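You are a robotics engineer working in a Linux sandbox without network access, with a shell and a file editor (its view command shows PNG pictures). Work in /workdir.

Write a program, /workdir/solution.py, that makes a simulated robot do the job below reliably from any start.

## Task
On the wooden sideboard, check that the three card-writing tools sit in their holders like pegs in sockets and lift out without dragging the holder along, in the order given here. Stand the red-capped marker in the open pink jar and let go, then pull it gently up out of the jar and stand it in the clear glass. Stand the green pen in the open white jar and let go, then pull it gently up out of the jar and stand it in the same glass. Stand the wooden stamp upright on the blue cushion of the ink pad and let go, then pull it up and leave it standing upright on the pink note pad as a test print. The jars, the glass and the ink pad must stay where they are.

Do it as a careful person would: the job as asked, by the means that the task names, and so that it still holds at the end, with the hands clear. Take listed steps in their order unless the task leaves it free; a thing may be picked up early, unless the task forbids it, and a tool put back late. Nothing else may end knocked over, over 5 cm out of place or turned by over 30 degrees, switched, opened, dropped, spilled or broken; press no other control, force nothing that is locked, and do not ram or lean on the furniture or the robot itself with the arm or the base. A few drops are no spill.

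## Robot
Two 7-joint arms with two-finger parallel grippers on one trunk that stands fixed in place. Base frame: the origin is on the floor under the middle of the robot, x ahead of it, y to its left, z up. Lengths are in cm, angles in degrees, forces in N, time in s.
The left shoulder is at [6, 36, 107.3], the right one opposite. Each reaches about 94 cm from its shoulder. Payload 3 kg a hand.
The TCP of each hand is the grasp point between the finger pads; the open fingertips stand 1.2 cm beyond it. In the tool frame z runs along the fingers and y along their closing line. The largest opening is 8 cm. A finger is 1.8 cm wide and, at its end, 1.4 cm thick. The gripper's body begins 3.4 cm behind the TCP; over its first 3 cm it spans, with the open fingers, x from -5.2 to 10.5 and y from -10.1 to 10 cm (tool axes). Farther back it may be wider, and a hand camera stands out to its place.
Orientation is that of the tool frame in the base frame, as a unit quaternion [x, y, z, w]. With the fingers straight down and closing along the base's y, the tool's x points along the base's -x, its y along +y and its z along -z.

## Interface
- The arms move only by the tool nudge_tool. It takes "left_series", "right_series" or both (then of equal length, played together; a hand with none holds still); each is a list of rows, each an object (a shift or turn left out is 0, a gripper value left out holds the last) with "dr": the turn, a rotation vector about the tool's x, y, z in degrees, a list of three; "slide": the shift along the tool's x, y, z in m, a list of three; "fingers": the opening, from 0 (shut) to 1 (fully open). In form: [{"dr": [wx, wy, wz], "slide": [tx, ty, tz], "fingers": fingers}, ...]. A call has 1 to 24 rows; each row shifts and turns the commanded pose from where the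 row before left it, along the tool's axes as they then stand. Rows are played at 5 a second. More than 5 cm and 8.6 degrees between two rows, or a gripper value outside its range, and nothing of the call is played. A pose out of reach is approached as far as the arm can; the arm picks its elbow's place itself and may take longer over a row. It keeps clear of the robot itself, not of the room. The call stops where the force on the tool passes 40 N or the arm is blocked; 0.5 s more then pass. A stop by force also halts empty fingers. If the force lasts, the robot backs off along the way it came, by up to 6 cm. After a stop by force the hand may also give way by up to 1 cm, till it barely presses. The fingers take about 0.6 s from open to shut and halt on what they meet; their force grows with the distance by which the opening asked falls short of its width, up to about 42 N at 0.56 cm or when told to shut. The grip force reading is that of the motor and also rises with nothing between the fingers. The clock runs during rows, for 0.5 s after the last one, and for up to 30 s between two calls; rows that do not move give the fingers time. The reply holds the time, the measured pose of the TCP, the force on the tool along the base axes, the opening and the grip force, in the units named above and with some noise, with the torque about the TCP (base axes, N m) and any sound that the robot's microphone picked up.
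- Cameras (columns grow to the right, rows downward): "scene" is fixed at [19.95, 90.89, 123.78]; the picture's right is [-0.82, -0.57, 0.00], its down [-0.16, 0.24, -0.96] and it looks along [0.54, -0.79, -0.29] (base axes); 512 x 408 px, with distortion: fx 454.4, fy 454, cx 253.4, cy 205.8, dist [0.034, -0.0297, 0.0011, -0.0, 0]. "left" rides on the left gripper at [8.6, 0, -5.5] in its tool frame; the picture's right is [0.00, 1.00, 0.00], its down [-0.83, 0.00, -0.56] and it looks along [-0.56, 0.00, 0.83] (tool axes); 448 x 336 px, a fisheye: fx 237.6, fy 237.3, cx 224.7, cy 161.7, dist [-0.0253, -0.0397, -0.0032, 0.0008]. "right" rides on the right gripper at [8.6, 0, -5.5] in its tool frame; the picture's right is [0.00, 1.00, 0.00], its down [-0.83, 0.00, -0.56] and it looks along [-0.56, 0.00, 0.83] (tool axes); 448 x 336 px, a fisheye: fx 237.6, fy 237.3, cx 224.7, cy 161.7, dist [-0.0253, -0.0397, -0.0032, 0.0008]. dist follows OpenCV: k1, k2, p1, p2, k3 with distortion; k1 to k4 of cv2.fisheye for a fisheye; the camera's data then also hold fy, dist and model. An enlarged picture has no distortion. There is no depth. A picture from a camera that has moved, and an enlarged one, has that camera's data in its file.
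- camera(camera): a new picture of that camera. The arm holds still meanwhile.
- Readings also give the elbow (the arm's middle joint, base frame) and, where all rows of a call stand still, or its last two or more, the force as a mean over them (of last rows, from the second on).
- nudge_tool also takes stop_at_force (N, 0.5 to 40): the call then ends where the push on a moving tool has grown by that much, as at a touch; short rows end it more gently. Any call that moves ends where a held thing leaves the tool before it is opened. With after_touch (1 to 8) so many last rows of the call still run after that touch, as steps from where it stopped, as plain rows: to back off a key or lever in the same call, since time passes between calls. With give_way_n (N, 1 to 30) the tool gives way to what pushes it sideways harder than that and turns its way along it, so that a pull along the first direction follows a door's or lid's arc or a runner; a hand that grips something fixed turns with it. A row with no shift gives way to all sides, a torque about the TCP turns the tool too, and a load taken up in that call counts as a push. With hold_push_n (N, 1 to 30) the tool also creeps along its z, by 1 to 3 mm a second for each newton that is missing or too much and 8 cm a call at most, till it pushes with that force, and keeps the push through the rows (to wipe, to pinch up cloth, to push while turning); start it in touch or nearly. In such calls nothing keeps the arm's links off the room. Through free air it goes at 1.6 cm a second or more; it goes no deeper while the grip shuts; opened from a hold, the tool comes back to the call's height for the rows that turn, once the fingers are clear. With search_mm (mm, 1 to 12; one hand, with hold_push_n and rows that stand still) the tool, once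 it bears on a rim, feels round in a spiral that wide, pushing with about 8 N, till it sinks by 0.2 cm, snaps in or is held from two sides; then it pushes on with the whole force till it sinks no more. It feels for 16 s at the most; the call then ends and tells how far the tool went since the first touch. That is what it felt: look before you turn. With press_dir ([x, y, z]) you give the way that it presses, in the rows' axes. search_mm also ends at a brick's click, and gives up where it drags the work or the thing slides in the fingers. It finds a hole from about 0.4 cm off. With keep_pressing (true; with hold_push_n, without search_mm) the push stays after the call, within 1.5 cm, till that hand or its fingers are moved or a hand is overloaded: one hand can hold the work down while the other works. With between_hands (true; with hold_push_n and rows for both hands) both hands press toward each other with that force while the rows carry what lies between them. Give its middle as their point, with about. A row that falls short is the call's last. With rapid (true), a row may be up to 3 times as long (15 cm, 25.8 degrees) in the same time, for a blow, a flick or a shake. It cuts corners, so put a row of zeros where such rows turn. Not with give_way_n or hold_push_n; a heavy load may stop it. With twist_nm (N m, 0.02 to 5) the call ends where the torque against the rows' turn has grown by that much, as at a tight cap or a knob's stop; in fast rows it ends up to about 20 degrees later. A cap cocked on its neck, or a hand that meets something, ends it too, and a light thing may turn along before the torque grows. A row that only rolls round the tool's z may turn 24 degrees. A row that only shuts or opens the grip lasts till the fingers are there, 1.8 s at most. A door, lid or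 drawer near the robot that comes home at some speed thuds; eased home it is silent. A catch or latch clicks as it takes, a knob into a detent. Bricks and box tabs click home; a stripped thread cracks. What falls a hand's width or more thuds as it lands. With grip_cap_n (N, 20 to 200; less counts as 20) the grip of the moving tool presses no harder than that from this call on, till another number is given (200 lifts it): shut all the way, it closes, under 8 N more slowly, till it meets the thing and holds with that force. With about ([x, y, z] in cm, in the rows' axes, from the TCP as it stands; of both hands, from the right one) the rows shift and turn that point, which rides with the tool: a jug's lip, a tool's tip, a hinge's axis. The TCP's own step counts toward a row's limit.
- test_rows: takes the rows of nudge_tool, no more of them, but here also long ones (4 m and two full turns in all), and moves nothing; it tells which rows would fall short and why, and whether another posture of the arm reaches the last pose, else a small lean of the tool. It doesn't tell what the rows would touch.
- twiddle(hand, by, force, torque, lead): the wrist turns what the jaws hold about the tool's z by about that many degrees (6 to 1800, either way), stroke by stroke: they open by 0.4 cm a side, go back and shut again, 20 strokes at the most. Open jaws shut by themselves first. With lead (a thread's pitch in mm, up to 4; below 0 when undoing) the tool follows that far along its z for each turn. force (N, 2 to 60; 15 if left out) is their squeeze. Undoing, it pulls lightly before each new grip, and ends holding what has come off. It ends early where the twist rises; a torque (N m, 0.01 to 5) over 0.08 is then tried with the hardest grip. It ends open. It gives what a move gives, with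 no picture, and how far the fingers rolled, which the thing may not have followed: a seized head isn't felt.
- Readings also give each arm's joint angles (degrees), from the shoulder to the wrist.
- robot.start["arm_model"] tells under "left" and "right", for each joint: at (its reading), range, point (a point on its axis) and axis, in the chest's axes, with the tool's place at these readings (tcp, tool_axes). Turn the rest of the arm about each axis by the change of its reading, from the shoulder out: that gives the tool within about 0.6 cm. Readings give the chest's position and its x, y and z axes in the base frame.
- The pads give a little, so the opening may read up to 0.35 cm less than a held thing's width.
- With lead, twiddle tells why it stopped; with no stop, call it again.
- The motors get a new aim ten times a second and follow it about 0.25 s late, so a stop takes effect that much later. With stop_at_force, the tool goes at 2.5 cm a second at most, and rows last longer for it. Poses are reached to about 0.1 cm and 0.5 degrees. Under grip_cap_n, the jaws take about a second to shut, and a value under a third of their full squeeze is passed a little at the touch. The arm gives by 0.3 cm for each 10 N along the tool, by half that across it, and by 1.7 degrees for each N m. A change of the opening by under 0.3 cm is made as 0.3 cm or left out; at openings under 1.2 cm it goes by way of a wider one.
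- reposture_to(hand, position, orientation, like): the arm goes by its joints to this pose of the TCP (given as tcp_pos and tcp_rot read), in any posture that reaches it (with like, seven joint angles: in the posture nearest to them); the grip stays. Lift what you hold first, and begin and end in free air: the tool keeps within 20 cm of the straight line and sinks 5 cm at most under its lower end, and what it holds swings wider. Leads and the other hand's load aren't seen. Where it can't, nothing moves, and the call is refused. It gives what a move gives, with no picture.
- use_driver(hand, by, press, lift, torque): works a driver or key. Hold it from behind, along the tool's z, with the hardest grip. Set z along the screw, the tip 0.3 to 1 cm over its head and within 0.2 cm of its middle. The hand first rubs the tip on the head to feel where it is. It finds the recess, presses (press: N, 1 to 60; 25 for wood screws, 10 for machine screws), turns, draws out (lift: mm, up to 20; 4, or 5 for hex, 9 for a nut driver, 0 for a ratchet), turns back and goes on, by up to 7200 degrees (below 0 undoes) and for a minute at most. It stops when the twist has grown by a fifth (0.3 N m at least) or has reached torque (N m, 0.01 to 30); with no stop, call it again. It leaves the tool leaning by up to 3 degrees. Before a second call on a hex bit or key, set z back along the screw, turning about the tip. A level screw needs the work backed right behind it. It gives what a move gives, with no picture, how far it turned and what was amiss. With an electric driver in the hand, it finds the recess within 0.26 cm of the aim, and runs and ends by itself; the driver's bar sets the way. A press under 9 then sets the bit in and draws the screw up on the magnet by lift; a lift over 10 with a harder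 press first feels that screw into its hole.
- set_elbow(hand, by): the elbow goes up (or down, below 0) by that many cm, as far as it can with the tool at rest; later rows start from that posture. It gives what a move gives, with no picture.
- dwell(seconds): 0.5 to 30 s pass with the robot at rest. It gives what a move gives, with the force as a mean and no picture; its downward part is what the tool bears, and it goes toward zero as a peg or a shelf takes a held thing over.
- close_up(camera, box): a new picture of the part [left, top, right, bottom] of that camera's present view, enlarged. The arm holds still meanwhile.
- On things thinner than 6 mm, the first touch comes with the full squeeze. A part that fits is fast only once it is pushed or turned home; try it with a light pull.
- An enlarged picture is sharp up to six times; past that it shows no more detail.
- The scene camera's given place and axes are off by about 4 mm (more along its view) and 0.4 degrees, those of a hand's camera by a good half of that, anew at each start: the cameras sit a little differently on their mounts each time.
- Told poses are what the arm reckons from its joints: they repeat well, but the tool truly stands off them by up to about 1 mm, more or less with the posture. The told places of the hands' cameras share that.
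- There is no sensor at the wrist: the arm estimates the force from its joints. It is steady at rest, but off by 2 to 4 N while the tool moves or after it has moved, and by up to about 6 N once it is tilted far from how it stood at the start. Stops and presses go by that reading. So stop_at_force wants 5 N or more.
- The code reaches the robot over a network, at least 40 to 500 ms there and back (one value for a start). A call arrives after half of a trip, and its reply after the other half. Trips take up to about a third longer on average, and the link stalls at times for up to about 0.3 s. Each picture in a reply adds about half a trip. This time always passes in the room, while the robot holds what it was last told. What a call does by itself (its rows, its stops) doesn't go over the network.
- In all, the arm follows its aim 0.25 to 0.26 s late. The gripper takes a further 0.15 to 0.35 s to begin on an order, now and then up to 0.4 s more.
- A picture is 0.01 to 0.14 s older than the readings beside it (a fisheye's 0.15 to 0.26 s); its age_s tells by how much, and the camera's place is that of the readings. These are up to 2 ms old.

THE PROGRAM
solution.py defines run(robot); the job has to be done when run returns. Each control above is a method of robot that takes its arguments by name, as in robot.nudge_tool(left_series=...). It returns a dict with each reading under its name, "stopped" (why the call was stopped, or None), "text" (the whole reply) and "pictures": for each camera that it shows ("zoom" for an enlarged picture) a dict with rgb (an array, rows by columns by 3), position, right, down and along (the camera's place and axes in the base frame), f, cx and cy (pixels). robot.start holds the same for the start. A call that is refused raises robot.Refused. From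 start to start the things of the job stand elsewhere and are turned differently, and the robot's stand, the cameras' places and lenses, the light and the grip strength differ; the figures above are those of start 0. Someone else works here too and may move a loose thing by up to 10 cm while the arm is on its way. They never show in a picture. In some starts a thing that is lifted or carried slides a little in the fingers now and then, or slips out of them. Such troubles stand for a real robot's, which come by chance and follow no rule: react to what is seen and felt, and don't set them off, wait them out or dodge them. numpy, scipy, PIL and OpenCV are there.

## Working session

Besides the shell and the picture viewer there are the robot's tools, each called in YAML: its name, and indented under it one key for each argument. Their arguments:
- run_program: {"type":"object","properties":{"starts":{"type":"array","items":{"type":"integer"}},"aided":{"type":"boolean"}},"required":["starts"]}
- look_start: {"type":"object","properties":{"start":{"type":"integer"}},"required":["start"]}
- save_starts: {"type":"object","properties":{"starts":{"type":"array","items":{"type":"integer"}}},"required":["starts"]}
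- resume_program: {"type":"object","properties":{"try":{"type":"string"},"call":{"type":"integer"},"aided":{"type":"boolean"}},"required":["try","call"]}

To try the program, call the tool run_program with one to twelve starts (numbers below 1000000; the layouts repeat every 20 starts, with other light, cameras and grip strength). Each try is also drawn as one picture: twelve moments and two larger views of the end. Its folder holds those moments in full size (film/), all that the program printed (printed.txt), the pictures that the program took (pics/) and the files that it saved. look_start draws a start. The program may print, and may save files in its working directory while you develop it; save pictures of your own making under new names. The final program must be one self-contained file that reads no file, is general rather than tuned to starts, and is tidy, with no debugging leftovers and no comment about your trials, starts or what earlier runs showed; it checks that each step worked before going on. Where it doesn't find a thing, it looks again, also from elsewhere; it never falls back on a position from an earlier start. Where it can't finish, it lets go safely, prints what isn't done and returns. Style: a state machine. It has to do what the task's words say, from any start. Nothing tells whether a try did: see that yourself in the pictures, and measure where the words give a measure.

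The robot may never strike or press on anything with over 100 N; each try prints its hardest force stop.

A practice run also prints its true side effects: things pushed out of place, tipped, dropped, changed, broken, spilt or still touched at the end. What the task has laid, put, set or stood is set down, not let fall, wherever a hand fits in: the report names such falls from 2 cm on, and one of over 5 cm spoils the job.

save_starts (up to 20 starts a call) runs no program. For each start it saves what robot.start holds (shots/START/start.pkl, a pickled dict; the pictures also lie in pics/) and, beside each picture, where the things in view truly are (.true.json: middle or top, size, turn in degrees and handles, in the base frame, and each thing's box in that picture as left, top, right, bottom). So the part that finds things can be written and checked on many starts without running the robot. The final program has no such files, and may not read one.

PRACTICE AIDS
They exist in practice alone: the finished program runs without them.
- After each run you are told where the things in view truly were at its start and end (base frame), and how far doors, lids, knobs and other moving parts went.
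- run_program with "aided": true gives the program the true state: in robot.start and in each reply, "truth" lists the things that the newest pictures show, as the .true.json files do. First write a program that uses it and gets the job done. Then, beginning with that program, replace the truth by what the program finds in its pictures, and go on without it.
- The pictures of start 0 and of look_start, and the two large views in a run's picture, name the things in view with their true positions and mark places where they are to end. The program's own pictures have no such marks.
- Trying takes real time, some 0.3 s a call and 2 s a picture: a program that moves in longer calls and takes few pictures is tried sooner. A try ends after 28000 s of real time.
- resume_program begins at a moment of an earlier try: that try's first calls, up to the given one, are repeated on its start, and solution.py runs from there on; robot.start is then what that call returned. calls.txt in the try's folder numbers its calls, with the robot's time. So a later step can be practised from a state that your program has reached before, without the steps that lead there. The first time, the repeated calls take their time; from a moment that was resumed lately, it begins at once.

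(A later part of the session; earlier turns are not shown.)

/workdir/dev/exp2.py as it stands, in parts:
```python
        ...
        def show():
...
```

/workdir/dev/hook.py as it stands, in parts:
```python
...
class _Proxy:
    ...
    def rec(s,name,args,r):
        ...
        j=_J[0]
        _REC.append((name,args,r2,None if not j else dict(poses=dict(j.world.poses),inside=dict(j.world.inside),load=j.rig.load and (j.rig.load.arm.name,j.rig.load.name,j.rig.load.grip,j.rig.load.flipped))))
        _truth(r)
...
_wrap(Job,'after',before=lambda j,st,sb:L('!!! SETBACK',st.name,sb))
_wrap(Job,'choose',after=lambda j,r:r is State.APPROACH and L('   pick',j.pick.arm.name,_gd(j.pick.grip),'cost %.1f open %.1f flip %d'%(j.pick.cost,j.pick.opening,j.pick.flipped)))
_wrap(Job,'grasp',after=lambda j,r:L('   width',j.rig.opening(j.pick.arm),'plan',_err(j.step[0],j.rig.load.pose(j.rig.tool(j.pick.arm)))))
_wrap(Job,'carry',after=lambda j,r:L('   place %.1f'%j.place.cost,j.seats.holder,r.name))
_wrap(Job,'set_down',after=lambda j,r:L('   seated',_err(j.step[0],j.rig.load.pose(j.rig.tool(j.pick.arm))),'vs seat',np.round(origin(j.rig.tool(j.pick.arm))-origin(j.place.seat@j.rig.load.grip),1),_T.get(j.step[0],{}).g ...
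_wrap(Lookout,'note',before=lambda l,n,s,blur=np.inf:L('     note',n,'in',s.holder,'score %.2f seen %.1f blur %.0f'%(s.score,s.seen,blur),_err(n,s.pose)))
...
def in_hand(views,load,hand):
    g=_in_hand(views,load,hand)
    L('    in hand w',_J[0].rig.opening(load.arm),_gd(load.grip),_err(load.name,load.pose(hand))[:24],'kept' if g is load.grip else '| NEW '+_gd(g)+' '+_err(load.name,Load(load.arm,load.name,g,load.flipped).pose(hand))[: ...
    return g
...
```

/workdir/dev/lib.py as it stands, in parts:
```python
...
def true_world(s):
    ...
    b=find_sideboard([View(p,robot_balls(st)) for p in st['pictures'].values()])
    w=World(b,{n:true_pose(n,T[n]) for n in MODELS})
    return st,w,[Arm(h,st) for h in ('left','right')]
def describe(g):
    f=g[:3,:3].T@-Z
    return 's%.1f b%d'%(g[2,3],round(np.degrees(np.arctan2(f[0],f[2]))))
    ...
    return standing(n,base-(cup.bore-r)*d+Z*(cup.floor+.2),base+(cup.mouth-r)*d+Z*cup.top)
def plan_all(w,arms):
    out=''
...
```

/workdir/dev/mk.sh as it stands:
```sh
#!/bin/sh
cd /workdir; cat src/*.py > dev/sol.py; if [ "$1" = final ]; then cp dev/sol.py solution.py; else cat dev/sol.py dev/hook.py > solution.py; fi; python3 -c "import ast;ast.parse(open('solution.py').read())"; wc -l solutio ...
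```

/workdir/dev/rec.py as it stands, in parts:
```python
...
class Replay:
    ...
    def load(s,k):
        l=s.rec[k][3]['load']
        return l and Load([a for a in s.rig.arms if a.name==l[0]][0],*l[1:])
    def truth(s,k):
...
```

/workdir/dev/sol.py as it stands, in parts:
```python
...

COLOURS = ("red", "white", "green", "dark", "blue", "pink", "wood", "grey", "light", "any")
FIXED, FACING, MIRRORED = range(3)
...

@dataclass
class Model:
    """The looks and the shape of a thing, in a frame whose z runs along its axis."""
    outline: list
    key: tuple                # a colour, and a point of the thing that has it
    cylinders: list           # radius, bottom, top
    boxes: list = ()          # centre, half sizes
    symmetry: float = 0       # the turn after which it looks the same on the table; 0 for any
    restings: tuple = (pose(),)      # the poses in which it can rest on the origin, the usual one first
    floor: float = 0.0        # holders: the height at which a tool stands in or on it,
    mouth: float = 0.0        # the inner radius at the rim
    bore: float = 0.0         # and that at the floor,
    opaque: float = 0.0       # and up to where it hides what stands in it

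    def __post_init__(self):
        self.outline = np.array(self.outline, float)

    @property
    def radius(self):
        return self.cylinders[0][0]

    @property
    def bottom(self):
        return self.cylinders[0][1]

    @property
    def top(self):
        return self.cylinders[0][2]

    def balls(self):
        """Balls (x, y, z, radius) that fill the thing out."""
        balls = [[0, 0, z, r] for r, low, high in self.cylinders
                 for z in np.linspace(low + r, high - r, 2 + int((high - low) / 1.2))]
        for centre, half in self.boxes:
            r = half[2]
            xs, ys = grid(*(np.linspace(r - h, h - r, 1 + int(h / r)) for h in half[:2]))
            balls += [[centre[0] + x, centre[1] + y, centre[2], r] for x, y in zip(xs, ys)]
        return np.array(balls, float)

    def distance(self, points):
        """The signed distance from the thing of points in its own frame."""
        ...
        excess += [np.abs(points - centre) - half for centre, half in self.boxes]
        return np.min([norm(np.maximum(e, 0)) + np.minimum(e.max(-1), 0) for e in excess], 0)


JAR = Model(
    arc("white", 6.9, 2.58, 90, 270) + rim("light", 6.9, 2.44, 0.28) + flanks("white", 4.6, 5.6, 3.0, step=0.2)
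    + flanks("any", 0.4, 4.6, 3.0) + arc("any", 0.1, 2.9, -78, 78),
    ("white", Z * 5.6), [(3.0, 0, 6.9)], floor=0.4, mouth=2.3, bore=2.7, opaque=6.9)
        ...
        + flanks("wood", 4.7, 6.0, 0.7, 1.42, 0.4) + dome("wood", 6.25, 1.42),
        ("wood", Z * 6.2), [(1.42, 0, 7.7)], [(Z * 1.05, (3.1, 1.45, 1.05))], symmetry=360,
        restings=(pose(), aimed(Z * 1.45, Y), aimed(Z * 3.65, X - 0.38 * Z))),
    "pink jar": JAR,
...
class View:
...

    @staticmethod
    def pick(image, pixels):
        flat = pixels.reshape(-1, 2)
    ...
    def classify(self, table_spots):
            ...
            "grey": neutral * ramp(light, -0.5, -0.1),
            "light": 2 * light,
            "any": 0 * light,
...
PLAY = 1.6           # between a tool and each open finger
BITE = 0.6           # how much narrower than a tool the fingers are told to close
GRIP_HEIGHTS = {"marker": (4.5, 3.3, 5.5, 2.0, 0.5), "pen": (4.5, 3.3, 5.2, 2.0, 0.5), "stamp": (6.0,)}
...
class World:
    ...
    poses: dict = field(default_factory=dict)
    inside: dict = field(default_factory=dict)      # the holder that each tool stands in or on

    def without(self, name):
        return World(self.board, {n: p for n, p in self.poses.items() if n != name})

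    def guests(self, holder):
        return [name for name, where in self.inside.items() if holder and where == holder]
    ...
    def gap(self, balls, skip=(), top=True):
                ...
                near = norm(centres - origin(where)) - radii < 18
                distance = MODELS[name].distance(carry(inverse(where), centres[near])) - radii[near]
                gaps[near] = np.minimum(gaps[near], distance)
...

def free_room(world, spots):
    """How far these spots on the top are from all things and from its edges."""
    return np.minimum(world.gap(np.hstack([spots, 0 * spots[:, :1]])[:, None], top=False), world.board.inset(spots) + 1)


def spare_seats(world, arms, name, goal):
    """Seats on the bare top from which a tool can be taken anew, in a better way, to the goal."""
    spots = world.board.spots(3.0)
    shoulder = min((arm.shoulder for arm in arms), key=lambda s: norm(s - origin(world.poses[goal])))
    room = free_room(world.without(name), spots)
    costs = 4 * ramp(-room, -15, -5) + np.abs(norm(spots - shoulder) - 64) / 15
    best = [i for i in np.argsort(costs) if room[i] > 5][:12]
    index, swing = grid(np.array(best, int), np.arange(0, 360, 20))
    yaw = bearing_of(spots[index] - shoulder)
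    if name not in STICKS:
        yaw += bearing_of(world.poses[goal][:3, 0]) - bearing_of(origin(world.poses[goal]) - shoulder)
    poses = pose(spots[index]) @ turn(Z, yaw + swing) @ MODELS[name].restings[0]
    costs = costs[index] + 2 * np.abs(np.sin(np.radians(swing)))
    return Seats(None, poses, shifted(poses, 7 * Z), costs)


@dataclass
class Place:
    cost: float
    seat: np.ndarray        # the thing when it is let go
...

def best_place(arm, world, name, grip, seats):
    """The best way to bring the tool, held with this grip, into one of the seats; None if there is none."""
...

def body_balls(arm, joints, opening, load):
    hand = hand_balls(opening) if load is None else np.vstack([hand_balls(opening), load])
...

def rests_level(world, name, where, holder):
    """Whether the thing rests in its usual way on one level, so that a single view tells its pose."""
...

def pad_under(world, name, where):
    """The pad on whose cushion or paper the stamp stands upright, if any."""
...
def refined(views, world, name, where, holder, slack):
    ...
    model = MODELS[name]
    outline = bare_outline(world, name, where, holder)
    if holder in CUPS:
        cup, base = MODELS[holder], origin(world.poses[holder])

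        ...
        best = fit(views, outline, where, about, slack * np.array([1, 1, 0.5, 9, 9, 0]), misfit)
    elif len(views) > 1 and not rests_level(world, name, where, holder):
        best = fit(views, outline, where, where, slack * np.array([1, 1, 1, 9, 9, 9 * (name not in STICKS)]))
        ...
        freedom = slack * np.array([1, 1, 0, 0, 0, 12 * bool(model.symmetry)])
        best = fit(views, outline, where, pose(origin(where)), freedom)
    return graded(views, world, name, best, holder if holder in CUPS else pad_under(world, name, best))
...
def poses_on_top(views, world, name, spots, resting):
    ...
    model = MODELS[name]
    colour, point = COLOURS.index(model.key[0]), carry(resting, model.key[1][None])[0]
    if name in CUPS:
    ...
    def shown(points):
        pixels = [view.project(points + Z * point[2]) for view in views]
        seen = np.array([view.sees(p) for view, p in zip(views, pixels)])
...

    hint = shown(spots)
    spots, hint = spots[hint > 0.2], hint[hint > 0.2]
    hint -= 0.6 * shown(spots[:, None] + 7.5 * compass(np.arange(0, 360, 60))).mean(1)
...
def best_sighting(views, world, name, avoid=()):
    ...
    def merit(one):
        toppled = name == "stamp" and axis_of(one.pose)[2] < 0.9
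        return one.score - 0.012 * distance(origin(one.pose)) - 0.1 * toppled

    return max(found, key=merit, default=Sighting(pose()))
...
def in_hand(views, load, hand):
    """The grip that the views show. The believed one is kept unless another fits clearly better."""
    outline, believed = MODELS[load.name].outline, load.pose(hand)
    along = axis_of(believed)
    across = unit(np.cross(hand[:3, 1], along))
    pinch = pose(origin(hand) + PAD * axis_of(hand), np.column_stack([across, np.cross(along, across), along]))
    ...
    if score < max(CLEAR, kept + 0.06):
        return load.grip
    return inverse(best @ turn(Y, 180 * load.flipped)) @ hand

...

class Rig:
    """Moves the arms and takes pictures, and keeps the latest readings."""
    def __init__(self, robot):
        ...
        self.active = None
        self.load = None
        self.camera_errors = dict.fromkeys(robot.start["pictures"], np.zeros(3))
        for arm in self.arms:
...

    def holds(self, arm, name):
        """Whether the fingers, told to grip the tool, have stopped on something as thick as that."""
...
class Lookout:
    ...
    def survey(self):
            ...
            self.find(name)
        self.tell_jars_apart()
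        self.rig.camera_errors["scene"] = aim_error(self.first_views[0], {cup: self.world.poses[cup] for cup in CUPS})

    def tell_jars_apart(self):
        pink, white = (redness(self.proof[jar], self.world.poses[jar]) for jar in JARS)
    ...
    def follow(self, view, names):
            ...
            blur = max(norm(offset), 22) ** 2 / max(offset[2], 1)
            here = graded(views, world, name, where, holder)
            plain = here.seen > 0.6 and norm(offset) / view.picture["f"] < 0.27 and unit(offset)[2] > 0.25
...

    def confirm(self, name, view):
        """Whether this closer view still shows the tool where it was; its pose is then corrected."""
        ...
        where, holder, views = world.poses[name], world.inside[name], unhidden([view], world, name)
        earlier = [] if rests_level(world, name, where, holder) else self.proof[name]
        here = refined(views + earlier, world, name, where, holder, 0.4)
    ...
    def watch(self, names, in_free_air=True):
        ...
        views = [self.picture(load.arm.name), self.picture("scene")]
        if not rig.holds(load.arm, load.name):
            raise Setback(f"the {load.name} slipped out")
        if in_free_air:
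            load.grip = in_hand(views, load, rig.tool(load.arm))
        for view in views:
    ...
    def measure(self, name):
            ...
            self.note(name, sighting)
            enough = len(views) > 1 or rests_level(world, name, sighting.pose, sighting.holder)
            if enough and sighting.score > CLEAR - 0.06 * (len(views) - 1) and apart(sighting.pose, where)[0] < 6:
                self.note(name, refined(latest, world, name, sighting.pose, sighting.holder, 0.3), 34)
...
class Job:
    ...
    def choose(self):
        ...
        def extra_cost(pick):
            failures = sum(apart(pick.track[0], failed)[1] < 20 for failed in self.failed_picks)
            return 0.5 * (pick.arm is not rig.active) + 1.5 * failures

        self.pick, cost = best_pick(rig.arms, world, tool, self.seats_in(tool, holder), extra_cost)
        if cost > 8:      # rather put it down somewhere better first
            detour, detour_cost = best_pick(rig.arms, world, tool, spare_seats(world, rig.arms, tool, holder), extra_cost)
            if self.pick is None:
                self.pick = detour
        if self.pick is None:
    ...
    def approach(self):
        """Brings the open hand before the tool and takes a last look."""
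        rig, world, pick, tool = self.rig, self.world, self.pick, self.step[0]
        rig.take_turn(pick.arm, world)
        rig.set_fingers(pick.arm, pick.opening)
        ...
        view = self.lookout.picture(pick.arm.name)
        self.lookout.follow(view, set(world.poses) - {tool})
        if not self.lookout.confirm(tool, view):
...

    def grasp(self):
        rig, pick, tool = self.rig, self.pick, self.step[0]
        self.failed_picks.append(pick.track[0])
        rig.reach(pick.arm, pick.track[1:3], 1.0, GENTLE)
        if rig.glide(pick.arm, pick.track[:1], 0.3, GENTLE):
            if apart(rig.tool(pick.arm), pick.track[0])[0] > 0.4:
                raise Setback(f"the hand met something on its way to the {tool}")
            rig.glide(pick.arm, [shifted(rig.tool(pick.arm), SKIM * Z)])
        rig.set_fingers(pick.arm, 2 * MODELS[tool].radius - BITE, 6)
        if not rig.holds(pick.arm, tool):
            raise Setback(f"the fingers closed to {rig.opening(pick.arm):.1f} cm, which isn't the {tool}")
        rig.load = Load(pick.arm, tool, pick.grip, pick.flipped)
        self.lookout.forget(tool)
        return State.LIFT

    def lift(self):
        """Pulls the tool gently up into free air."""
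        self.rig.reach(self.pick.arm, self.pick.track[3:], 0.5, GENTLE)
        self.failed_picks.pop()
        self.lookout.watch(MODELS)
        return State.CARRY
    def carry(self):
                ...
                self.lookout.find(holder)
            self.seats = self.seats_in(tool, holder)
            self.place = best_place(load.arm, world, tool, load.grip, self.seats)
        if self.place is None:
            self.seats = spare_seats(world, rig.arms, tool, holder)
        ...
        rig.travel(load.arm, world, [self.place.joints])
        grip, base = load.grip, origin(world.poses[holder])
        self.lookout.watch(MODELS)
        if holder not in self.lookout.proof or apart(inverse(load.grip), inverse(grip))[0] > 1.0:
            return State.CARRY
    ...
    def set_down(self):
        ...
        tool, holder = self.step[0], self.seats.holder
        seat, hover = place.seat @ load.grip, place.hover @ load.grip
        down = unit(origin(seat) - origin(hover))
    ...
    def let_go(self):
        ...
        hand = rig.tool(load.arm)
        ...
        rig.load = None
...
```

View /workdir/dev/t.png

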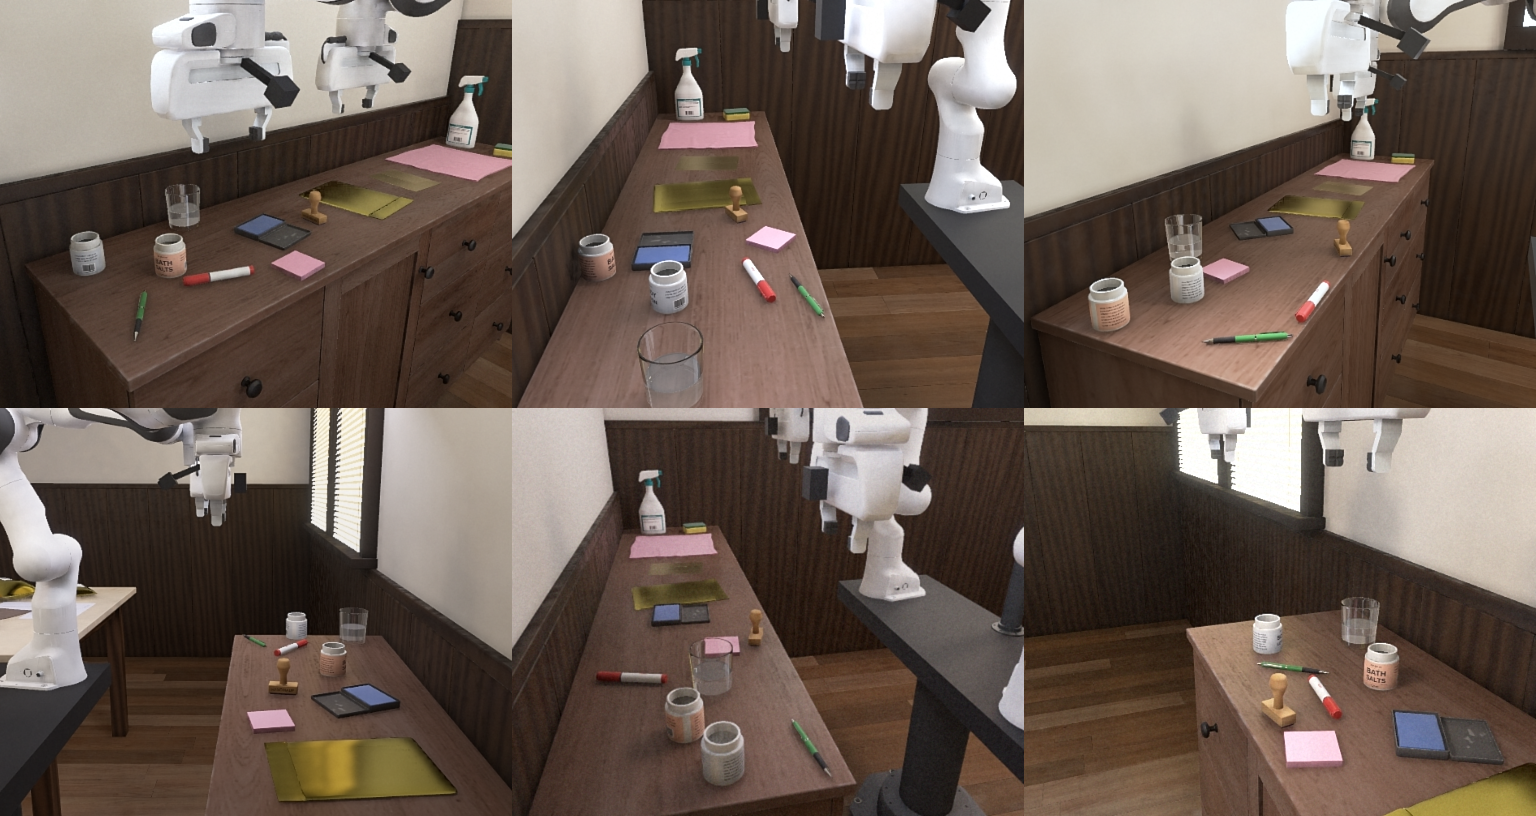

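```bash
cd /workdir/dev && export OMP_NUM_THREADS=1 && cp -r ../src ../src_bak3 && cat > e1.py <<'E'
from sub import sub
sub('src/2_models.py',[
('COLOURS = ("red", "white", "green", "dark", "blue", "pink", "wood", "grey", "light", "any")','COLOURS = ("red", "white", "green", "dark", "blue", "pink", "wood", "grey", "bare", "light", "any")'),
('''        ("wood", Z * 6.2), [(1.42, 0, 7.7)], [(Z * 1.05, (3.1, 1.45, 1.05))], symmetry=360,
        restings=(pose(), aimed(Z * 1.45, Y), aimed(Z * 3.65, X - 0.38 * Z))),''',
'''        ("wood", Z * 6.2), [(0.7, 0, 7.7), (1.42, 4.86, 7.7)], [(Z * 1.05, (3.1, 1.45, 1.05))], symmetry=360,
        restings=(pose(), aimed(Z * 1.45, X) @ turn(Z, 90), aimed(Z * 3.65, X - 0.38 * Z))),'''),
])
sub('src/4_vision.py',[
('''            "light": 2 * light,''','''            "bare": ramp(-np.abs(red), -0.2, -0.1) * ramp(-np.abs(yellow), -0.25, -0.15),
            "light": 2 * light,'''),
('''    @staticmethod
    def tones(logs):''','''    def colour_at(self, colour, points):
        """How strongly the points show the named colour, and whether they are seen."""
        pixels = self.project(points)
        seen = self.sees(pixels)
        return self.shows(COLOURS.index(colour), pixels) * seen, seen

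    @staticmethod
    def tones(logs):'''),
])
sub('src/5_planning.py',[
(('BITE = 0.6','@dataclass\nclass World'),'''BITE = 0.85          # how much narrower than a tool the fingers are told to close
GRIP_ANGLES = (-90, -75, -60, -45, -30, 0, 25, 45, 52, 60, 70, 80, 90)
ROLLS = np.arange(0, 360, 15)


@dataclass
class Handle:
    """A part by which a tool can be pinched. The fingers close across the z of one of its frames."""
    width: float
    frames: np.ndarray
    costs: tuple
    depth: float = -PAD      # how far past it the TCP reaches

    def opening(self, play=PLAY):
        return min(8.0, self.width + 2 * play)


SHAFT = pose(np.outer((4.5, 3.3, 5.3, 2.0, 0.5), Z)), (0, 0.6, 0.5, 1.25, 2)
HANDLES = {
    "marker": [Handle(1.8, *SHAFT)],
    "pen": [Handle(1.0, *SHAFT)],
    "stamp": [Handle(2.84, pose([Z * 6.0]), (0,), depth=0.3), Handle(1.4, pose([Z * 3.55]), (2,)),
              Handle(2.05, pose([[-2.2, 0, 1.05], [2.2, 0, 1.05]]) @ turn(X, 90), (3, 3))],
}


'''),
('''    inside: dict = field(default_factory=dict)      # the holder that each tool stands in or on

    def without(self, name):
        return World(self.board, {n: p for n, p in self.poses.items() if n != name})
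''','''    inside: dict = field(default_factory=dict)      # the holder that each tool stands in or on
    clutter: tuple = ()                             # spots of the top that aren't known to be bare

    def without(self, name):
        return World(self.board, {n: p for n, p in self.poses.items() if n != name}, clutter=self.clutter)
'''),
(('@dataclass\nclass Pick','@dataclass\nclass Seats'),'''@dataclass
class Grip:
    """How a tool is held."""
    arm: Arm
    name: str
    handle: Handle
    flipped: bool           # a stick is to stand on its z end
    hand: np.ndarray        # the hand in the frame of the tool as that is to stand

    def balls(self):
        """The tool's balls in the hand's frame."""
        return carry_balls(inverse(self.hand), MODELS[self.name].balls())

    def pose(self, hand):
        """The tool's pose with the hand at this one."""
        return hand @ inverse(self.hand) @ turn(Y, 180 * self.flipped)


@dataclass
class Pick:
    grip: Grip
    cost: float
    opening: float
    track: np.ndarray       # the hand at the grip, at the stand-off, nearly there, and on its way out
    joints: np.ndarray


def picks(arm, world, name, handle, aside=0.0, askew=0.0, play=PLAY):
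    """The ways for this arm to take the tool by the handle.

    Where a lying stick is hemmed in, the hand may come down aside of it or askew: the fingers draw it in line.
    """
    where, holder = world.poses[name], world.inside.get(name)
    slope = axis_of(where)[2]
    lying = abs(slope) < 0.1
    flips = [False] if name not in STICKS else [False, True] if abs(slope) < 0.4 else [slope < 0]
    places = np.arange(len(handle.frames))[:None if lying else 2]
    flip, place, angle, roll = grid(flips, places, GRIP_ANGLES, ROLLS[::6] if lying else ROLLS)
    upright = where @ turn(Y, 180 * flip)
    pinch = origin(upright @ handle.frames[place])
    upright = pose(pinch + aside * np.cross(Z, axis_of(where))) @ turn(Z, askew) @ pose(-pinch) @ upright
    opening = handle.opening(abs(aside) + play)
    tools = upright @ handle.frames[place] @ turn(Z, roll) @ turn(Y, 180 - angle) @ pose(handle.depth * Z)
    rise = world.sunk(tools, opening)
    tools = shifted(tools, np.outer(rise, Z))
    hands = inverse(upright) @ tools
    way_out = [way @ tools if holder in CUPS else eased(arm, way @ tools, way[2, 3])
               for way in ways_out(world, name, where, holder)]
    tracks = np.stack([tools, backed_off(arm, tools, STAND_OFF), backed_off(arm, tools, 2.5)] + way_out, 1)
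    others = world.without(name)
    gaps = MODELS[name].gap(carry_balls(hands, PALM)) + 1
    gaps[(rise > 0.95) | (MODELS[name].gap(carry_balls(hands, hand_balls(handle.opening(0.6)))) < 0.4)] = 0
    if aside or askew:
        gaps = np.minimum(gaps, 3 * others.gap(carry_balls(upright, MODELS[name].balls()), top=False))
        gaps[world.board.inset(origin(upright)) < 2] = 0
    costs, joints = rate(arm, others, tracks, gaps, opening)
    costs += np.take(handle.costs, place) + 1.5 * ramp(np.abs(tools[:, 2, 1]), 0.1, 0.8)
    costs += 0.3 * np.abs(angle) / 90 + 0.8 * ramp(np.abs(angle), 60, 90) + 0.3 * rise
    costs += 1.5 * ramp(-angle, 0, 30)      # the hand's camera would see the tool end-on
    costs += 0.8 * (flip != (name == "pen")) + 0.6 * abs(aside) + abs(askew) / 14 + (PLAY - play)
    order = [i for i in np.argsort(-costs) if np.isfinite(costs[i])]
    if name in STICKS:      # a round thing needs only the best roll of each grip
        order = {(flip[i], place[i], angle[i]): i for i in order}.values()
    return [Pick(Grip(arm, name, handle, bool(flip[i]), hands[i]), costs[i], opening, tracks[i], joints[i])
            for i in order]


'''),
(('def free_room','@dataclass\nclass Place'),'''def free_room(world, spots):
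    """How far these spots on the top are from all things and from its edges."""
    room = np.minimum(world.gap(np.hstack([spots, 0 * spots[:, :1]])[:, None], top=False), world.board.inset(spots) + 1)
    return np.minimum(room, norm(spots[:, None] - np.reshape(world.clutter, (-1, 3))).min(1, initial=np.inf) + 3)


def spare_seats(world, arms, name, goal):
    """Seats on the bare top from which a tool can be taken anew, in a better way, to the goal."""
    spots, target = world.board.spots(3.0), world.poses[goal]
    shoulder = min((arm.shoulder for arm in arms), key=lambda s: norm(s - origin(target)))
    room = free_room(world.without(name), spots)
    costs = 4 * ramp(-room, -15, -5) + np.abs(norm(spots - shoulder) - 64) / 15
    best = np.array([i for i in np.argsort(costs) if room[i] > 5][:12], int)
    restings = MODELS[name].restings[:2]
    if name not in STICKS:
        upright = turn(Z, bearing_of(target[:3, 0]) - bearing_of(origin(target) - shoulder))
        restings = (upright, restings[1], restings[1] @ turn(Z, 180))
    index, swing, manner = grid(best, np.arange(0, 360, 20), np.arange(len(restings)))
    poses = pose(spots[index]) @ turn(Z, bearing_of(spots[index] - shoulder) + swing) @ np.array(restings)[manner]
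    costs = costs[index] + 2 * np.abs(np.sin(np.radians(swing))) + 4 * (manner > 0)
    return Seats(None, poses, shifted(poses, 7 * Z), costs)


'''),
(('def best_place','def body_balls'),'''def best_place(world, grip, seats):
    """The best way to bring a tool, held with this grip, into one of the seats; None if there is none."""
    arm, name, hand, opening = grip.arm, grip.name, grip.hand, grip.handle.opening()
    poses, hovers, costs = seats.poses, seats.hovers, seats.costs
    if seats.holder is None and name in STICKS:      # roll it so that the fingers close level
        roll = turn(Z, -np.degrees(np.arctan2(-hand[0, 1], hand[1, 1])) + np.array([0, 180]))[:, None]
        poses, hovers, costs = (poses @ roll).reshape(-1, 4, 4), (hovers @ roll).reshape(-1, 4, 4), np.tile(costs, 2)
    if not len(poses):
        return None
    rise = world.sunk(poses @ hand, opening)
    poses = shifted(poses, np.outer(rise, Z))
    things = np.stack([poses, hovers, shifted(poses, (origin(hovers) - origin(poses)) / 2)], 1)
    tools = things @ hand
    tracks = np.concatenate([tools, np.stack([backed_off(arm, tools[:, 0], d) for d in (3, STAND_OFF)], 1)], 1)
    others = world.without(name)
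    skip = [seats.holder] + world.guests(seats.holder)
    gaps = others.gap(carry_balls(things, MODELS[name].balls()), skip, top=False).min(1)
    rated, joints = rate(arm, others, tracks, np.where(rise < 0.8, gaps, 0), opening)
    lean = unit(axis_of(poses) * [1, 1, 0])
    onto_palm = ramp(-(lean * axis_of(tools[:, 0])).sum(1), 0, 0.7) * (seats.holder in CUPS)
    costs = costs + rated + rise + 0.5 * onto_palm
    best = costs.argmin()
    return Place(costs[best], poses[best], hovers[best], joints[best, 1]) if np.isfinite(costs[best]) else None


def best_pick(arms, world, name, seats, extra_cost):
    """The pick that is cheapest together with the placing that it allows; None if there is none."""
    best, least, placings = None, np.inf, {}
    handles, slope = HANDLES[name], axis_of(world.poses[name])[2]
    if name in STICKS:
        cramped = itertools.product(handles, (-2, -1, 0, 1, 2), (-24, -12, 0, 12, 24), (0.9,)) if abs(slope) < 0.1 else ()
    else:
        cramped = itertools.product(handles if slope < 0.9 else handles[:1], (0,), (0,), (1.1, 0.6))
    for manners in ([(handles[0],)], list(cramped)):
        if least < 4.5:
            break
        options = [pick for arm in arms for manner in manners for pick in picks(arm, world, name, *manner)]
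        for pick in sorted(options, key=lambda pick: pick.cost + extra_cost(pick))[:250]:
            cost = pick.cost + extra_cost(pick)
            if cost + seats.costs.min(initial=np.inf) + 0.15 >= least:
                break
            key = pick.grip.arm.name, (pick.grip.hand.round(1) + 0.0).tobytes()
            if key not in placings:
                placings[key] = best_place(world, pick.grip, seats)
            if placings[key] and cost + placings[key].cost < least:
                best, least = pick, cost + placings[key].cost
    return best


'''),
('''                distance = MODELS[name].distance(carry(inverse(where), centres[near])) - radii[near]''',
 '''                distance = MODELS[name].distance(carry(inverse(where), centres[near])) - radii[near]'''),
])
sub('src/2_models.py',[
('''        return np.min([norm(np.maximum(e, 0)) + np.minimum(e.max(-1), 0) for e in excess], 0)
''','''        return np.min([norm(np.maximum(e, 0)) + np.minimum(e.max(-1), 0) for e in excess], 0)

    def gap(self, balls):
        """The least distance from the thing of each set of balls in its own frame."""
        return (self.distance(balls[..., :3]) - balls[..., 3]).min(-1)
''')])
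sub('src/6_finding.py',[
(('def rests_level','def pad_under'),'''def at_rest(world, name, where, holder):
    """The pose, set squarely down, of a thing that rests on one level, so that a single view can tell it; else None."""
    if name not in TOOLS:
        return where
    levels = world.level(carry(where, MODELS[name].balls()[:, :3]))
    if holder in CUPS or np.ptp(levels) > 0.1:
        return None
    for resting in MODELS[name].restings:
        pointer = 0 if axis_of(resting)[2] > 0.9 else 2
        yaw = bearing_of(where[:3, pointer]) - bearing_of(resting[:3, pointer])
        rest = pose([*origin(where)[:2], levels[0]]) @ turn(Z, yaw) @ resting
        rolled = name not in STICKS and abs(rest[:3, 0] @ where[:3, 0]) < 0.9
        if axis_of(rest) @ axis_of(where) > 0.98 and apart(rest, where)[0] < 1.5 and not rolled:
            return rest
    return None


'''),
('''    outline = bare_outline(world, name, where, holder)
    if holder in CUPS:
        cup, base''','''    outline, rest = bare_outline(world, name, where, holder), at_rest(world, name, where, holder)
    if holder in CUPS:
        cup, base'''),
('''    elif len(views) > 1 and not rests_level(world, name, where, holder):''','''    elif len(views) > 1 and rest is None:'''),
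('''        best = fit(views, outline, where, pose(origin(where)), freedom)''','''        best = fit(views, outline, where if rest is None else rest, pose(origin(where)), freedom)'''),
('''    colour, point = COLOURS.index(model.key[0]), carry(resting, model.key[1][None])[0]''','''    colour, point = model.key[0], carry(resting, model.key[1][None])[0]'''),
(('        pixels = [view.project(points + Z * point[2])','\n    hint = shown(spots)'),'''        strength, seen = np.sum([view.colour_at(colour, points + Z * point[2]) for view in views], 0)
        return strength / np.maximum(seen, 1)
'''),
('''        toppled = name == "stamp" and axis_of(one.pose)[2] < 0.9
        return one.score - 0.012 * distance(origin(one.pose)) - 0.1 * toppled
''','''        tipped = name == "stamp" and abs(axis_of(one.pose)[2] - (1 if last is None else axis_of(last)[2])) > 0.5
        return one.score - 0.012 * distance(origin(one.pose)) - 0.08 * tipped
'''),
('''    """The grip that the views show. The believed one is kept unless another fits clearly better."""
    outline, believed = MODELS[load.name].outline, load.pose(hand)
    along = axis_of(believed)
''','''    """The hand's pose on its load that the views show. The believed one is kept unless another fits clearly better."""
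    outline, believed = MODELS[load.name].outline, load.pose(hand)
    along = axis_of(believed @ load.handle.frames[0])
'''),
('        return load.grip\n','        return load.hand\n'),
])
sub('src/7_rig.py',[
(('@dataclass\nclass Load','class Rig'),''),
('''        self.load = None
        self.camera''','''        self.load = None         # the Grip on the tool that is in a hand
        self.camera'''),
(('    def holds',None),'''    def holds(self, grip):
        """Whether the fingers have stopped on something as thick as the grip's handle."""
        return abs(self.opening(grip.arm) - grip.handle.width) < 0.45


'''),
])
sub('src/8_lookout.py',[
('''        self.tell_jars_apart()
''','''        self.tell_jars_apart()
        spots = self.world.board.spots(2.0)
        self.world.clutter = spots[np.max([view.colour_at("bare", spots)[0] for view in self.first_views], 0) < 0.3]
'''),
(('            here = graded(views, world, name, where, holder)','    def confirm'),'''            here = before = graded(views, world, name, where, holder)
            plain = here.seen > 0.6 and norm(offset) / view.picture["f"] < 0.27 and unit(offset)[2] > 0.25
            if not plain or at_rest(world, name, where, holder) is None:
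                continue
            if here.score < CLEAR or blur < 1.5 * self.blur[name]:
                here = refined(views, world, name, where, holder, 0.4)
            if here.score < CLEAR:
                there = best_sighting(views, world, name)
                if there.score > max(CLEAR + 0.1, here.score + 0.3):
                    self.proof.pop(name, None)
                    self.note(name, there)
            elif here.score > CLEAR + 0.15 and (blur < self.blur[name] or here.score > before.score + 0.25):
                self.note(name, here, blur)

'''),
('''        earlier = [] if rests_level(world, name, where, holder) else self.proof[name]''','''        earlier = self.proof[name] if at_rest(world, name, where, holder) is None else []'''),
('''        if not rig.holds(load.arm, load.name):''','''        if not rig.holds(load):'''),
('''            load.grip = in_hand(''','''            load.hand = in_hand('''),
('''            enough = len(views) > 1 or rests_level(world, name, sighting.pose, sighting.holder)
''','''            level = at_rest(world, name, sighting.pose, sighting.holder) is not None
            enough = len(views) > 1 or (level and sighting.score > (0.85 if name == "stamp" else CLEAR))
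'''),
])
sub('src/9_job.py',[
('(pick.arm is not rig.active)','(pick.grip.arm is not rig.active)'),
(('        self.pick, cost = best_pick','        if self.pick is None:\n            raise'),'''        self.pick = (best_pick(rig.arms, world, tool, self.seats_in(tool, holder), extra_cost)
                     or best_pick(rig.arms, world, tool, spare_seats(world, rig.arms, tool, holder), extra_cost))
'''),
(('        rig, world, pick, tool = self.rig, self.world, self.pick, self.step[0]\n        rig.take_turn','        self.lookout.follow(view, set'),'''        rig, world, pick = self.rig, self.world, self.pick
        arm, tool = pick.grip.arm, pick.grip.name
        rig.take_turn(arm, world)
        rig.set_fingers(arm, pick.opening)
        planned = world.poses[tool]
        rig.travel(arm, world, [pick.joints[1]])
        view = self.lookout.picture(arm.name)
'''),
(('    def grasp(self)','        self.failed_picks.pop()'),'''    def grasp(self):
        rig, pick = self.rig, self.pick
        arm, tool = pick.grip.arm, pick.grip.name
        self.failed_picks.append(pick.track[0])
        rig.reach(arm, pick.track[1:3], 1.0, GENTLE)
        if rig.glide(arm, pick.track[:1], 0.3, GENTLE):
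            if apart(rig.tool(arm), pick.track[0])[0] > 0.4:
                raise Setback(f"the hand met something on its way to the {tool}")
            rig.glide(arm, [shifted(rig.tool(arm), SKIM * Z)])
        rig.set_fingers(arm, pick.grip.handle.width - BITE, 6)
        if not rig.holds(pick.grip):
            raise Setback(f"the fingers closed to {rig.opening(arm):.1f} cm, which isn't the {tool}")
        rig.load = pick.grip
        self.lookout.forget(tool)
        return State.LIFT

    def lift(self):
        """Pulls the tool gently up into free air."""
        self.rig.reach(self.rig.load.arm, self.pick.track[3:], 0.5, GENTLE)
'''),
('''            self.seats = self.seats_in(tool, holder)
            self.place = best_place(load.arm, world, tool, load.grip, self.seats)''','''            self.seats = self.seats_in(tool, holder)
            self.place = best_place(world, load, self.seats)'''),
('''holder)
            self.place = best_place(load.arm, world, tool, load.grip, self.seats)''','''holder)
            self.place = best_place(world, load, self.seats)'''),
('grip, base = load.grip, origin','hand, base = load.hand, origin'),
('apart(inverse(load.grip), inverse(grip))','apart(inverse(load.hand), inverse(hand))'),
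('place.seat @ load.grip, place.hover @ load.grip','place.seat @ load.hand, place.hover @ load.hand'),
('''        rig.set_fingers(load.arm, opening_for(load.name), 8)
        rig.load = None
        self.lookout''','''        rig.set_fingers(load.arm, load.handle.opening(), 8)
        rig.load = None
        self.lookout'''),
('if load and rig.holds(arm, load.name):','if load and rig.holds(load):'),
('''        if rig.opening(arm) < opening_for(self.step[0]) - 1.5:
            rig.set_fingers(arm, opening_for(self.step[0]) - 1.2)
''','''        if self.pick and rig.opening(arm) < self.pick.grip.handle.opening(0.5):
            rig.set_fingers(arm, min(self.pick.opening, self.pick.grip.handle.opening(1.0)))
'''),
('            rig.set_fingers(load.arm, opening_for(load.name), 8)','            rig.set_fingers(load.arm, load.handle.opening(), 8)'),
])
sub('dev/hook.py',[
('j.rig.load.grip,j.rig.load.flipped))','j.rig.load.hand,j.rig.load.flipped))'),
("j.pick.arm.name,_gd(j.pick.grip),'cost %.1f open %.1f flip %d'%(j.pick.cost,j.pick.opening,j.pick.flipped)","j.pick.grip.arm.name,_gd(j.pick.grip.hand),'w %.1f cost %.1f open %.1f flip %d'%(j.pick.grip.handle.width,j.pick.cost,j.pick.opening,j.pick.grip.flipped)"),
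("L('   width',j.rig.opening(j.pick.arm),'plan',_err(j.step[0],j.rig.load.pose(j.rig.tool(j.pick.arm)))))","L('   width',j.rig.opening(j.rig.load.arm),'force',j.rig.readings[j.rig.load.arm.name+'_gripper_force'],'plan',_err(j.step[0],j.rig.load.pose(j.rig.tool(j.rig.load.arm)))))"),
("j.rig.load.pose(j.rig.tool(j.pick.arm))),'vs seat',np.round(origin(j.rig.tool(j.pick.arm))-origin(j.place.seat@j.rig.load.grip),1)","j.rig.load.pose(j.rig.tool(j.rig.load.arm))),'vs seat',np.round(origin(j.rig.tool(j.rig.load.arm))-origin(j.place.seat@j.rig.load.hand),1)"),
("_gd(load.grip),_err(load.name,load.pose(hand))[:24],'kept' if g is load.grip else '| NEW '+_gd(g)+' '+_err(load.name,Load(load.arm,load.name,g,load.flipped).pose(hand))[:24])","_gd(load.hand),_err(load.name,load.pose(hand))[:24],'kept' if g is load.hand else '| NEW '+_gd(g)+' '+_err(load.name,Grip(load.arm,load.name,load.handle,load.flipped,g).pose(hand))[:24])"),
])
sub('dev/rec.py',[("return l and Load([a for a in s.rig.arms if a.name==l[0]][0],*l[1:])","return l and Grip([a for a in s.rig.arms if a.name==l[0]][0],l[1],HANDLES[l[1]][0],l[3],l[2])")])
sub('dev/lib.py',[(('def plan_all',None),'''def plan_steps(w,arms,steps,tries=4):
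    out=''
    for n,h in steps:
        for k in range(tries):
            t=time.time()
            seats=cup_seats(w,arms,n,h) if h in CUPS else pad_seats(w,h)
            p=best_pick(arms,w,n,seats,lambda p:0)
            if p is None:
                s2=spare_seats(w,arms,n,h); p2=best_pick(arms,w,n,s2,lambda p:0)
                if p2 is None: return out+' |FAIL '+n+' '+h
                pl=best_place(w,p2.grip,s2); w.poses[n]=pl.seat; w.inside.pop(n,None)
                r=at_rest(w,n,pl.seat,None); w.poses[n]=pl.seat if r is None else r
                out+=' |STAGE %s w%.1f %s %.1f+%.1f ->%s %s %.0fs'%(p2.grip.arm.name[0],p2.grip.handle.width,describe(p2.grip.hand),p2.cost,pl.cost,origin(pl.seat).round()[:2],'up' if axis_of(pl.seat)[2]>.9 else 'lying',time.time()-t); continue
            pl=best_place(w,p.grip,seats)
            out+=' |%s w%.1f %s %.1f+%.1f %.0fs'%(p.grip.arm.name[0],p.grip.handle.width,describe(p.grip.hand),p.cost,pl.cost,time.time()-t)
            w.poses[n]=rest_of(w,n,h,pl.seat) if h in CUPS else pl.seat; w.inside[n]=h
            break
        else: return out+' |FAIL(loop) '+n+' '+h
    return out
def plan_all(w,arms): return plan_steps(w,arms,STEPS)
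''')])
E
python3 e1.py && ./mk.sh && grep -n "opening_for\|rests_level\|\.grip\b" sol.py | grep -v "pick.grip" ; cat p1.py
cat > d1.py <<'E'
from rec import *
R=Replay('009_start5'); w=R.world(183); arms=R.rig.arms
w.poses['stamp']=at_rest(w,'stamp',w.poses['stamp'],None); print(w.poses['stamp'].round(2))
print(plan_steps(w,arms,STEPS[5:]))
E
python3 d1.py
```

```text
1888 solution.py
from lib import *
def one(s):
    st,w,arms=true_world(s)
    return '%2d'%s+plan_all(w,arms)
if __name__=='__main__':
    from multiprocessing import Pool
    cv2.setNumThreads(1)
    for o in Pool(2).imap(one,range(int(sys.argv[1]),int(sys.argv[2]))): print(o,flush=True)
[[-0.73  0.    0.68 70.49]
 [ 0.68 -0.    0.73  5.5 ]
 [ 0.    1.    0.   83.45]
 [ 0.    0.    0.    1.  ]]
 |STAGE l w1.4 s3.6 b80 4.4+4.3 ->[ 68. -19.] lying 1s |l w2.8 s5.8 b52 0.4+0.5 0s
```

```bash
cd /workdir/dev && export OMP_NUM_THREADS=1 && cat > e2.py <<'E'
from sub import sub
sub('dev/lib.py',[('''    w=World(b,{n:true_pose(n,T[n]) for n in MODELS})
''','''    w=World(b,{n:true_pose(n,T[n]) for n in MODELS})
    spots=b.spots(2.0); vs=[View(p,robot_balls(st)).classify(spots) for p in st['pictures'].values()]
    w.clutter=spots[np.max([v.colour_at('bare',spots)[0] for v in vs],0)<0.3]
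''')])
E
python3 e2.py; cat > c2.py <<'E'
from lib import *
ims=[]
for s in range(20):
    st,w,arms=true_world(s); _,T=truth.load(s)
    im=np.full((200,300,3),255,np.uint8)
    def px(p): q=w.board.local(np.array(p,float)); return int(130-q[1]*2),int(40-q[0]*2)
    for p in w.board.spots(2.0): cv2.circle(im,px(p),1,(200,220,240),-1)
    for p in w.clutter: cv2.circle(im,px(p),1,(0,0,0),-1)
    for n,p in w.poses.items(): cv2.circle(im,px(origin(p)),4,(0,0,255),1)
    for p in origin(spare_seats(w,arms,'stamp','ink pad').poses): cv2.circle(im,px(p),2,(0,180,0),-1)
    cv2.putText(im,str(s),(3,14),0,.5,(0,0,0)); ims.append(im[:150])
cv2.imwrite('t.png',np.vstack([np.hstack(ims[i:i+5]) for i in range(0,20,5)]))
E
python3 c2.py; python3 p1.py 0 20
```

```text
 0 |l w1.8 s4.7 b60 0.3+0.5 0s |l w1.8 s4.8 b25 0.1+0.6 0s |l w1.0 s4.6 b80 1.0+0.0 0s |l w1.0 s4.7 b45 1.0+0.3 0s |r w2.8 s5.7 b0 0.0+0.0 1s |r w2.8 s5.7 b0 0.0+0.0 0s
 1 |l w1.8 s4.6 b60 1.3+0.0 1s |l w1.8 s4.8 b25 0.1+0.6 1s |l w1.0 s4.7 b60 1.3+0.0 0s |l w1.0 s4.8 b25 1.0+0.0 0s |l w2.8 s5.7 b0 0.0+0.0 1s |l w2.8 s5.7 b0 0.0+0.0 0s
 2 |r w1.8 s4.6 b60 1.1+0.0 0s |l w1.8 s4.8 b25 0.1+0.6 1s |l w1.0 s4.6 b60 0.5+0.6 0s |l w1.0 s4.8 b25 0.9+0.1 0s |l w2.8 s5.7 b25 0.2+0.1 0s |l w2.8 s5.8 b45 0.2+0.0 0s
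 3 |l w1.8 s3.4 b80 2.3+0.1 0s |l w1.8 s4.8 b25 0.1+0.1 1s |l w1.0 s4.6 b60 0.5+0.0 0s |l w1.0 s4.7 b45 1.0+0.0 0s |l w2.8 s5.7 b25 0.2+0.0 1s |l w2.8 s5.7 b25 0.2+0.0 0s
 4 |l w1.8 s4.6 b60 1.1+0.0 0s |l w1.8 s4.8 b25 0.1+0.1 1s |l w1.0 s4.6 b60 0.5+0.0 0s |r w1.0 s4.8 b25 0.9+0.0 0s |r w2.8 s5.7 b25 0.2+0.0 0s |r w2.8 s5.7 b25 0.2+0.0 0s
 5 |l w1.8 s4.7 b52 0.5+3.7 0s |l w1.8 s4.8 b25 0.9+0.1 0s |l w1.0 s4.6 b60 0.5+0.0 1s |l w1.0 s4.7 b45 1.0+0.0 0s |l w2.8 s5.7 b25 0.2+0.0 0s |l w2.8 s5.7 b25 0.2+0.0 0s
 6 |l w1.8 s4.7 b60 0.3+2.4 0s |l w1.8 s4.8 b25 0.1+0.9 0s |l w1.0 s4.6 b70 0.7+0.5 0s |l w1.0 s4.7 b45 1.8+0.2 0s |r w2.8 s5.8 b45 0.4+0.5 1s |r w2.8 s5.8 b45 0.7+0.0 0s
 7 |l w1.8 s4.7 b60 0.3+0.0 0s |l w1.8 s4.7 b45 0.2+0.2 1s |l w1.0 s4.6 b60 0.5+0.0 0s |l w1.0 s4.8 b25 0.9+0.0 1s |r w2.8 s5.7 b25 0.2+0.0 1s |l w2.8 s5.7 b25 0.2+0.0 0s
 8 |l w1.8 s4.7 b60 0.5+0.0 0s |l w1.8 s4.7 b52 0.2+0.3 1s |l w1.0 s4.7 b52 0.7+0.0 0s |l w1.0 s4.7 b45 1.0+0.0 0s |r w2.8 s5.7 b0 0.0+0.1 0s |l w2.8 s5.7 b25 0.2+0.0 0s
 9 |l w1.8 s4.7 b60 0.3+0.0 1s |l w1.8 s4.8 b0 0.1+0.3 1s |l w1.0 s4.6 b60 0.5+0.0 0s |l w1.0 s4.8 b25 0.9+0.0 1s |l w2.8 s5.7 b25 0.2+0.0 0s |l w2.8 s5.7 b25 0.2+0.0 0s
10 |l w1.8 s5.5 b52 2.0+0.0 1s |l w1.8 s4.8 b0 0.0+0.3 1s |l w1.0 s4.6 b60 0.6+0.0 0s |l w1.0 s4.8 b25 1.1+0.0 0s |l w2.8 s5.7 b0 0.0+0.0 0s |l w2.8 s5.7 b25 0.2+0.0 1s
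11 |l w1.8 s4.6 b60 1.1+0.0 1s |l w1.8 s4.8 b25 0.1+0.6 1s |l w1.0 s2.1 b80 3.5+0.5 0s |l w1.0 s4.7 b45 1.0+0.3 1s |l w2.8 s5.7 b0 0.0+0.0 0s |l w2.8 s5.7 b0 0.0+0.0 0s
12 |l w1.8 s4.6 b60 1.1+0.0 0s |l w1.8 s4.7 b45 0.2+0.2 1s |l w1.0 s4.6 b60 0.5+0.0 0s |l w1.0 s4.8 b25 0.9+0.0 0s |l w2.8 s5.7 b25 0.2+0.0 1s |l w2.8 s5.7 b25 0.2+0.0 0s
13 |r w1.8 s4.7 b60 0.3+0.0 1s |r w1.8 s4.8 b25 0.1+1.0 1s |r w1.0 s4.7 b60 1.3+0.0 1s |r w1.0 s4.7 b45 1.3+0.8 1s |r w2.8 s5.7 b0 0.0+0.0 0s |r w2.8 s5.7 b0 0.0+0.0 0s
14 |l w1.8 s4.7 b60 0.4+0.1 1s |l w1.8 s4.8 b25 0.3+0.1 1s |l w1.0 s4.6 b60 0.5+0.2 0s |l w1.0 s4.8 b25 0.9+0.0 0s |l w2.8 s5.7 b25 0.2+0.0 1s |r w2.8 s5.7 b25 0.2+0.0 0s
15 |l w1.8 s4.7 b60 0.3+0.0 0s |l w1.8 s4.8 b25 0.1+0.6 1s |l w1.0 s4.6 b60 0.5+0.5 0s |l w1.0 s4.8 b25 1.0+0.2 0s |l w2.8 s5.7 b25 0.2+0.0 0s |l w2.8 s5.7 b25 0.2+0.0 0s
16 |l w1.8 s4.5 b90 1.9+0.6 0s |l w1.8 s4.8 b25 0.1+0.1 1s |l w1.0 s4.6 b60 0.5+0.0 0s |l w1.0 s4.8 b25 0.9+0.0 1s |r w2.8 s5.7 b0 0.0+0.0 1s |r w2.8 s5.7 b0 0.0+0.0 0s
17 |r w1.8 s4.7 b60 0.6+0.0 0s |l w1.8 s4.8 b25 0.1+0.2 1s |l w1.0 s4.6 b60 0.5+0.0 0s |l w1.0 s4.8 b25 0.9+0.0 0s |r w2.8 s5.7 b25 0.2+0.0 1s |r w2.8 s5.7 b25 0.2+0.0 0s
18 |l w1.8 s4.7 b60 0.5+1.7 1s |l w1.8 s4.8 b25 0.1+0.6 0s |l w1.0 s4.6 b60 0.5+0.0 0s |l w1.0 s4.8 b25 1.3+0.0 1s |r w2.8 s5.7 b25 0.2+0.0 1s |r w2.8 s5.7 b25 0.2+0.0 1s
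19 |l w1.8 s5.5 b52 2.0+0.0 0s |l w1.8 s4.7 b45 0.2+0.2 0s |l w1.0 s4.6 b80 1.8+0.0 0s |l w1.0 s4.8 b25 0.9+0.0 1s |r w2.8 s5.7 b0 0.0+0.0 1s |r w2.8 s5.7 b0 0.0+0.0 1s
```

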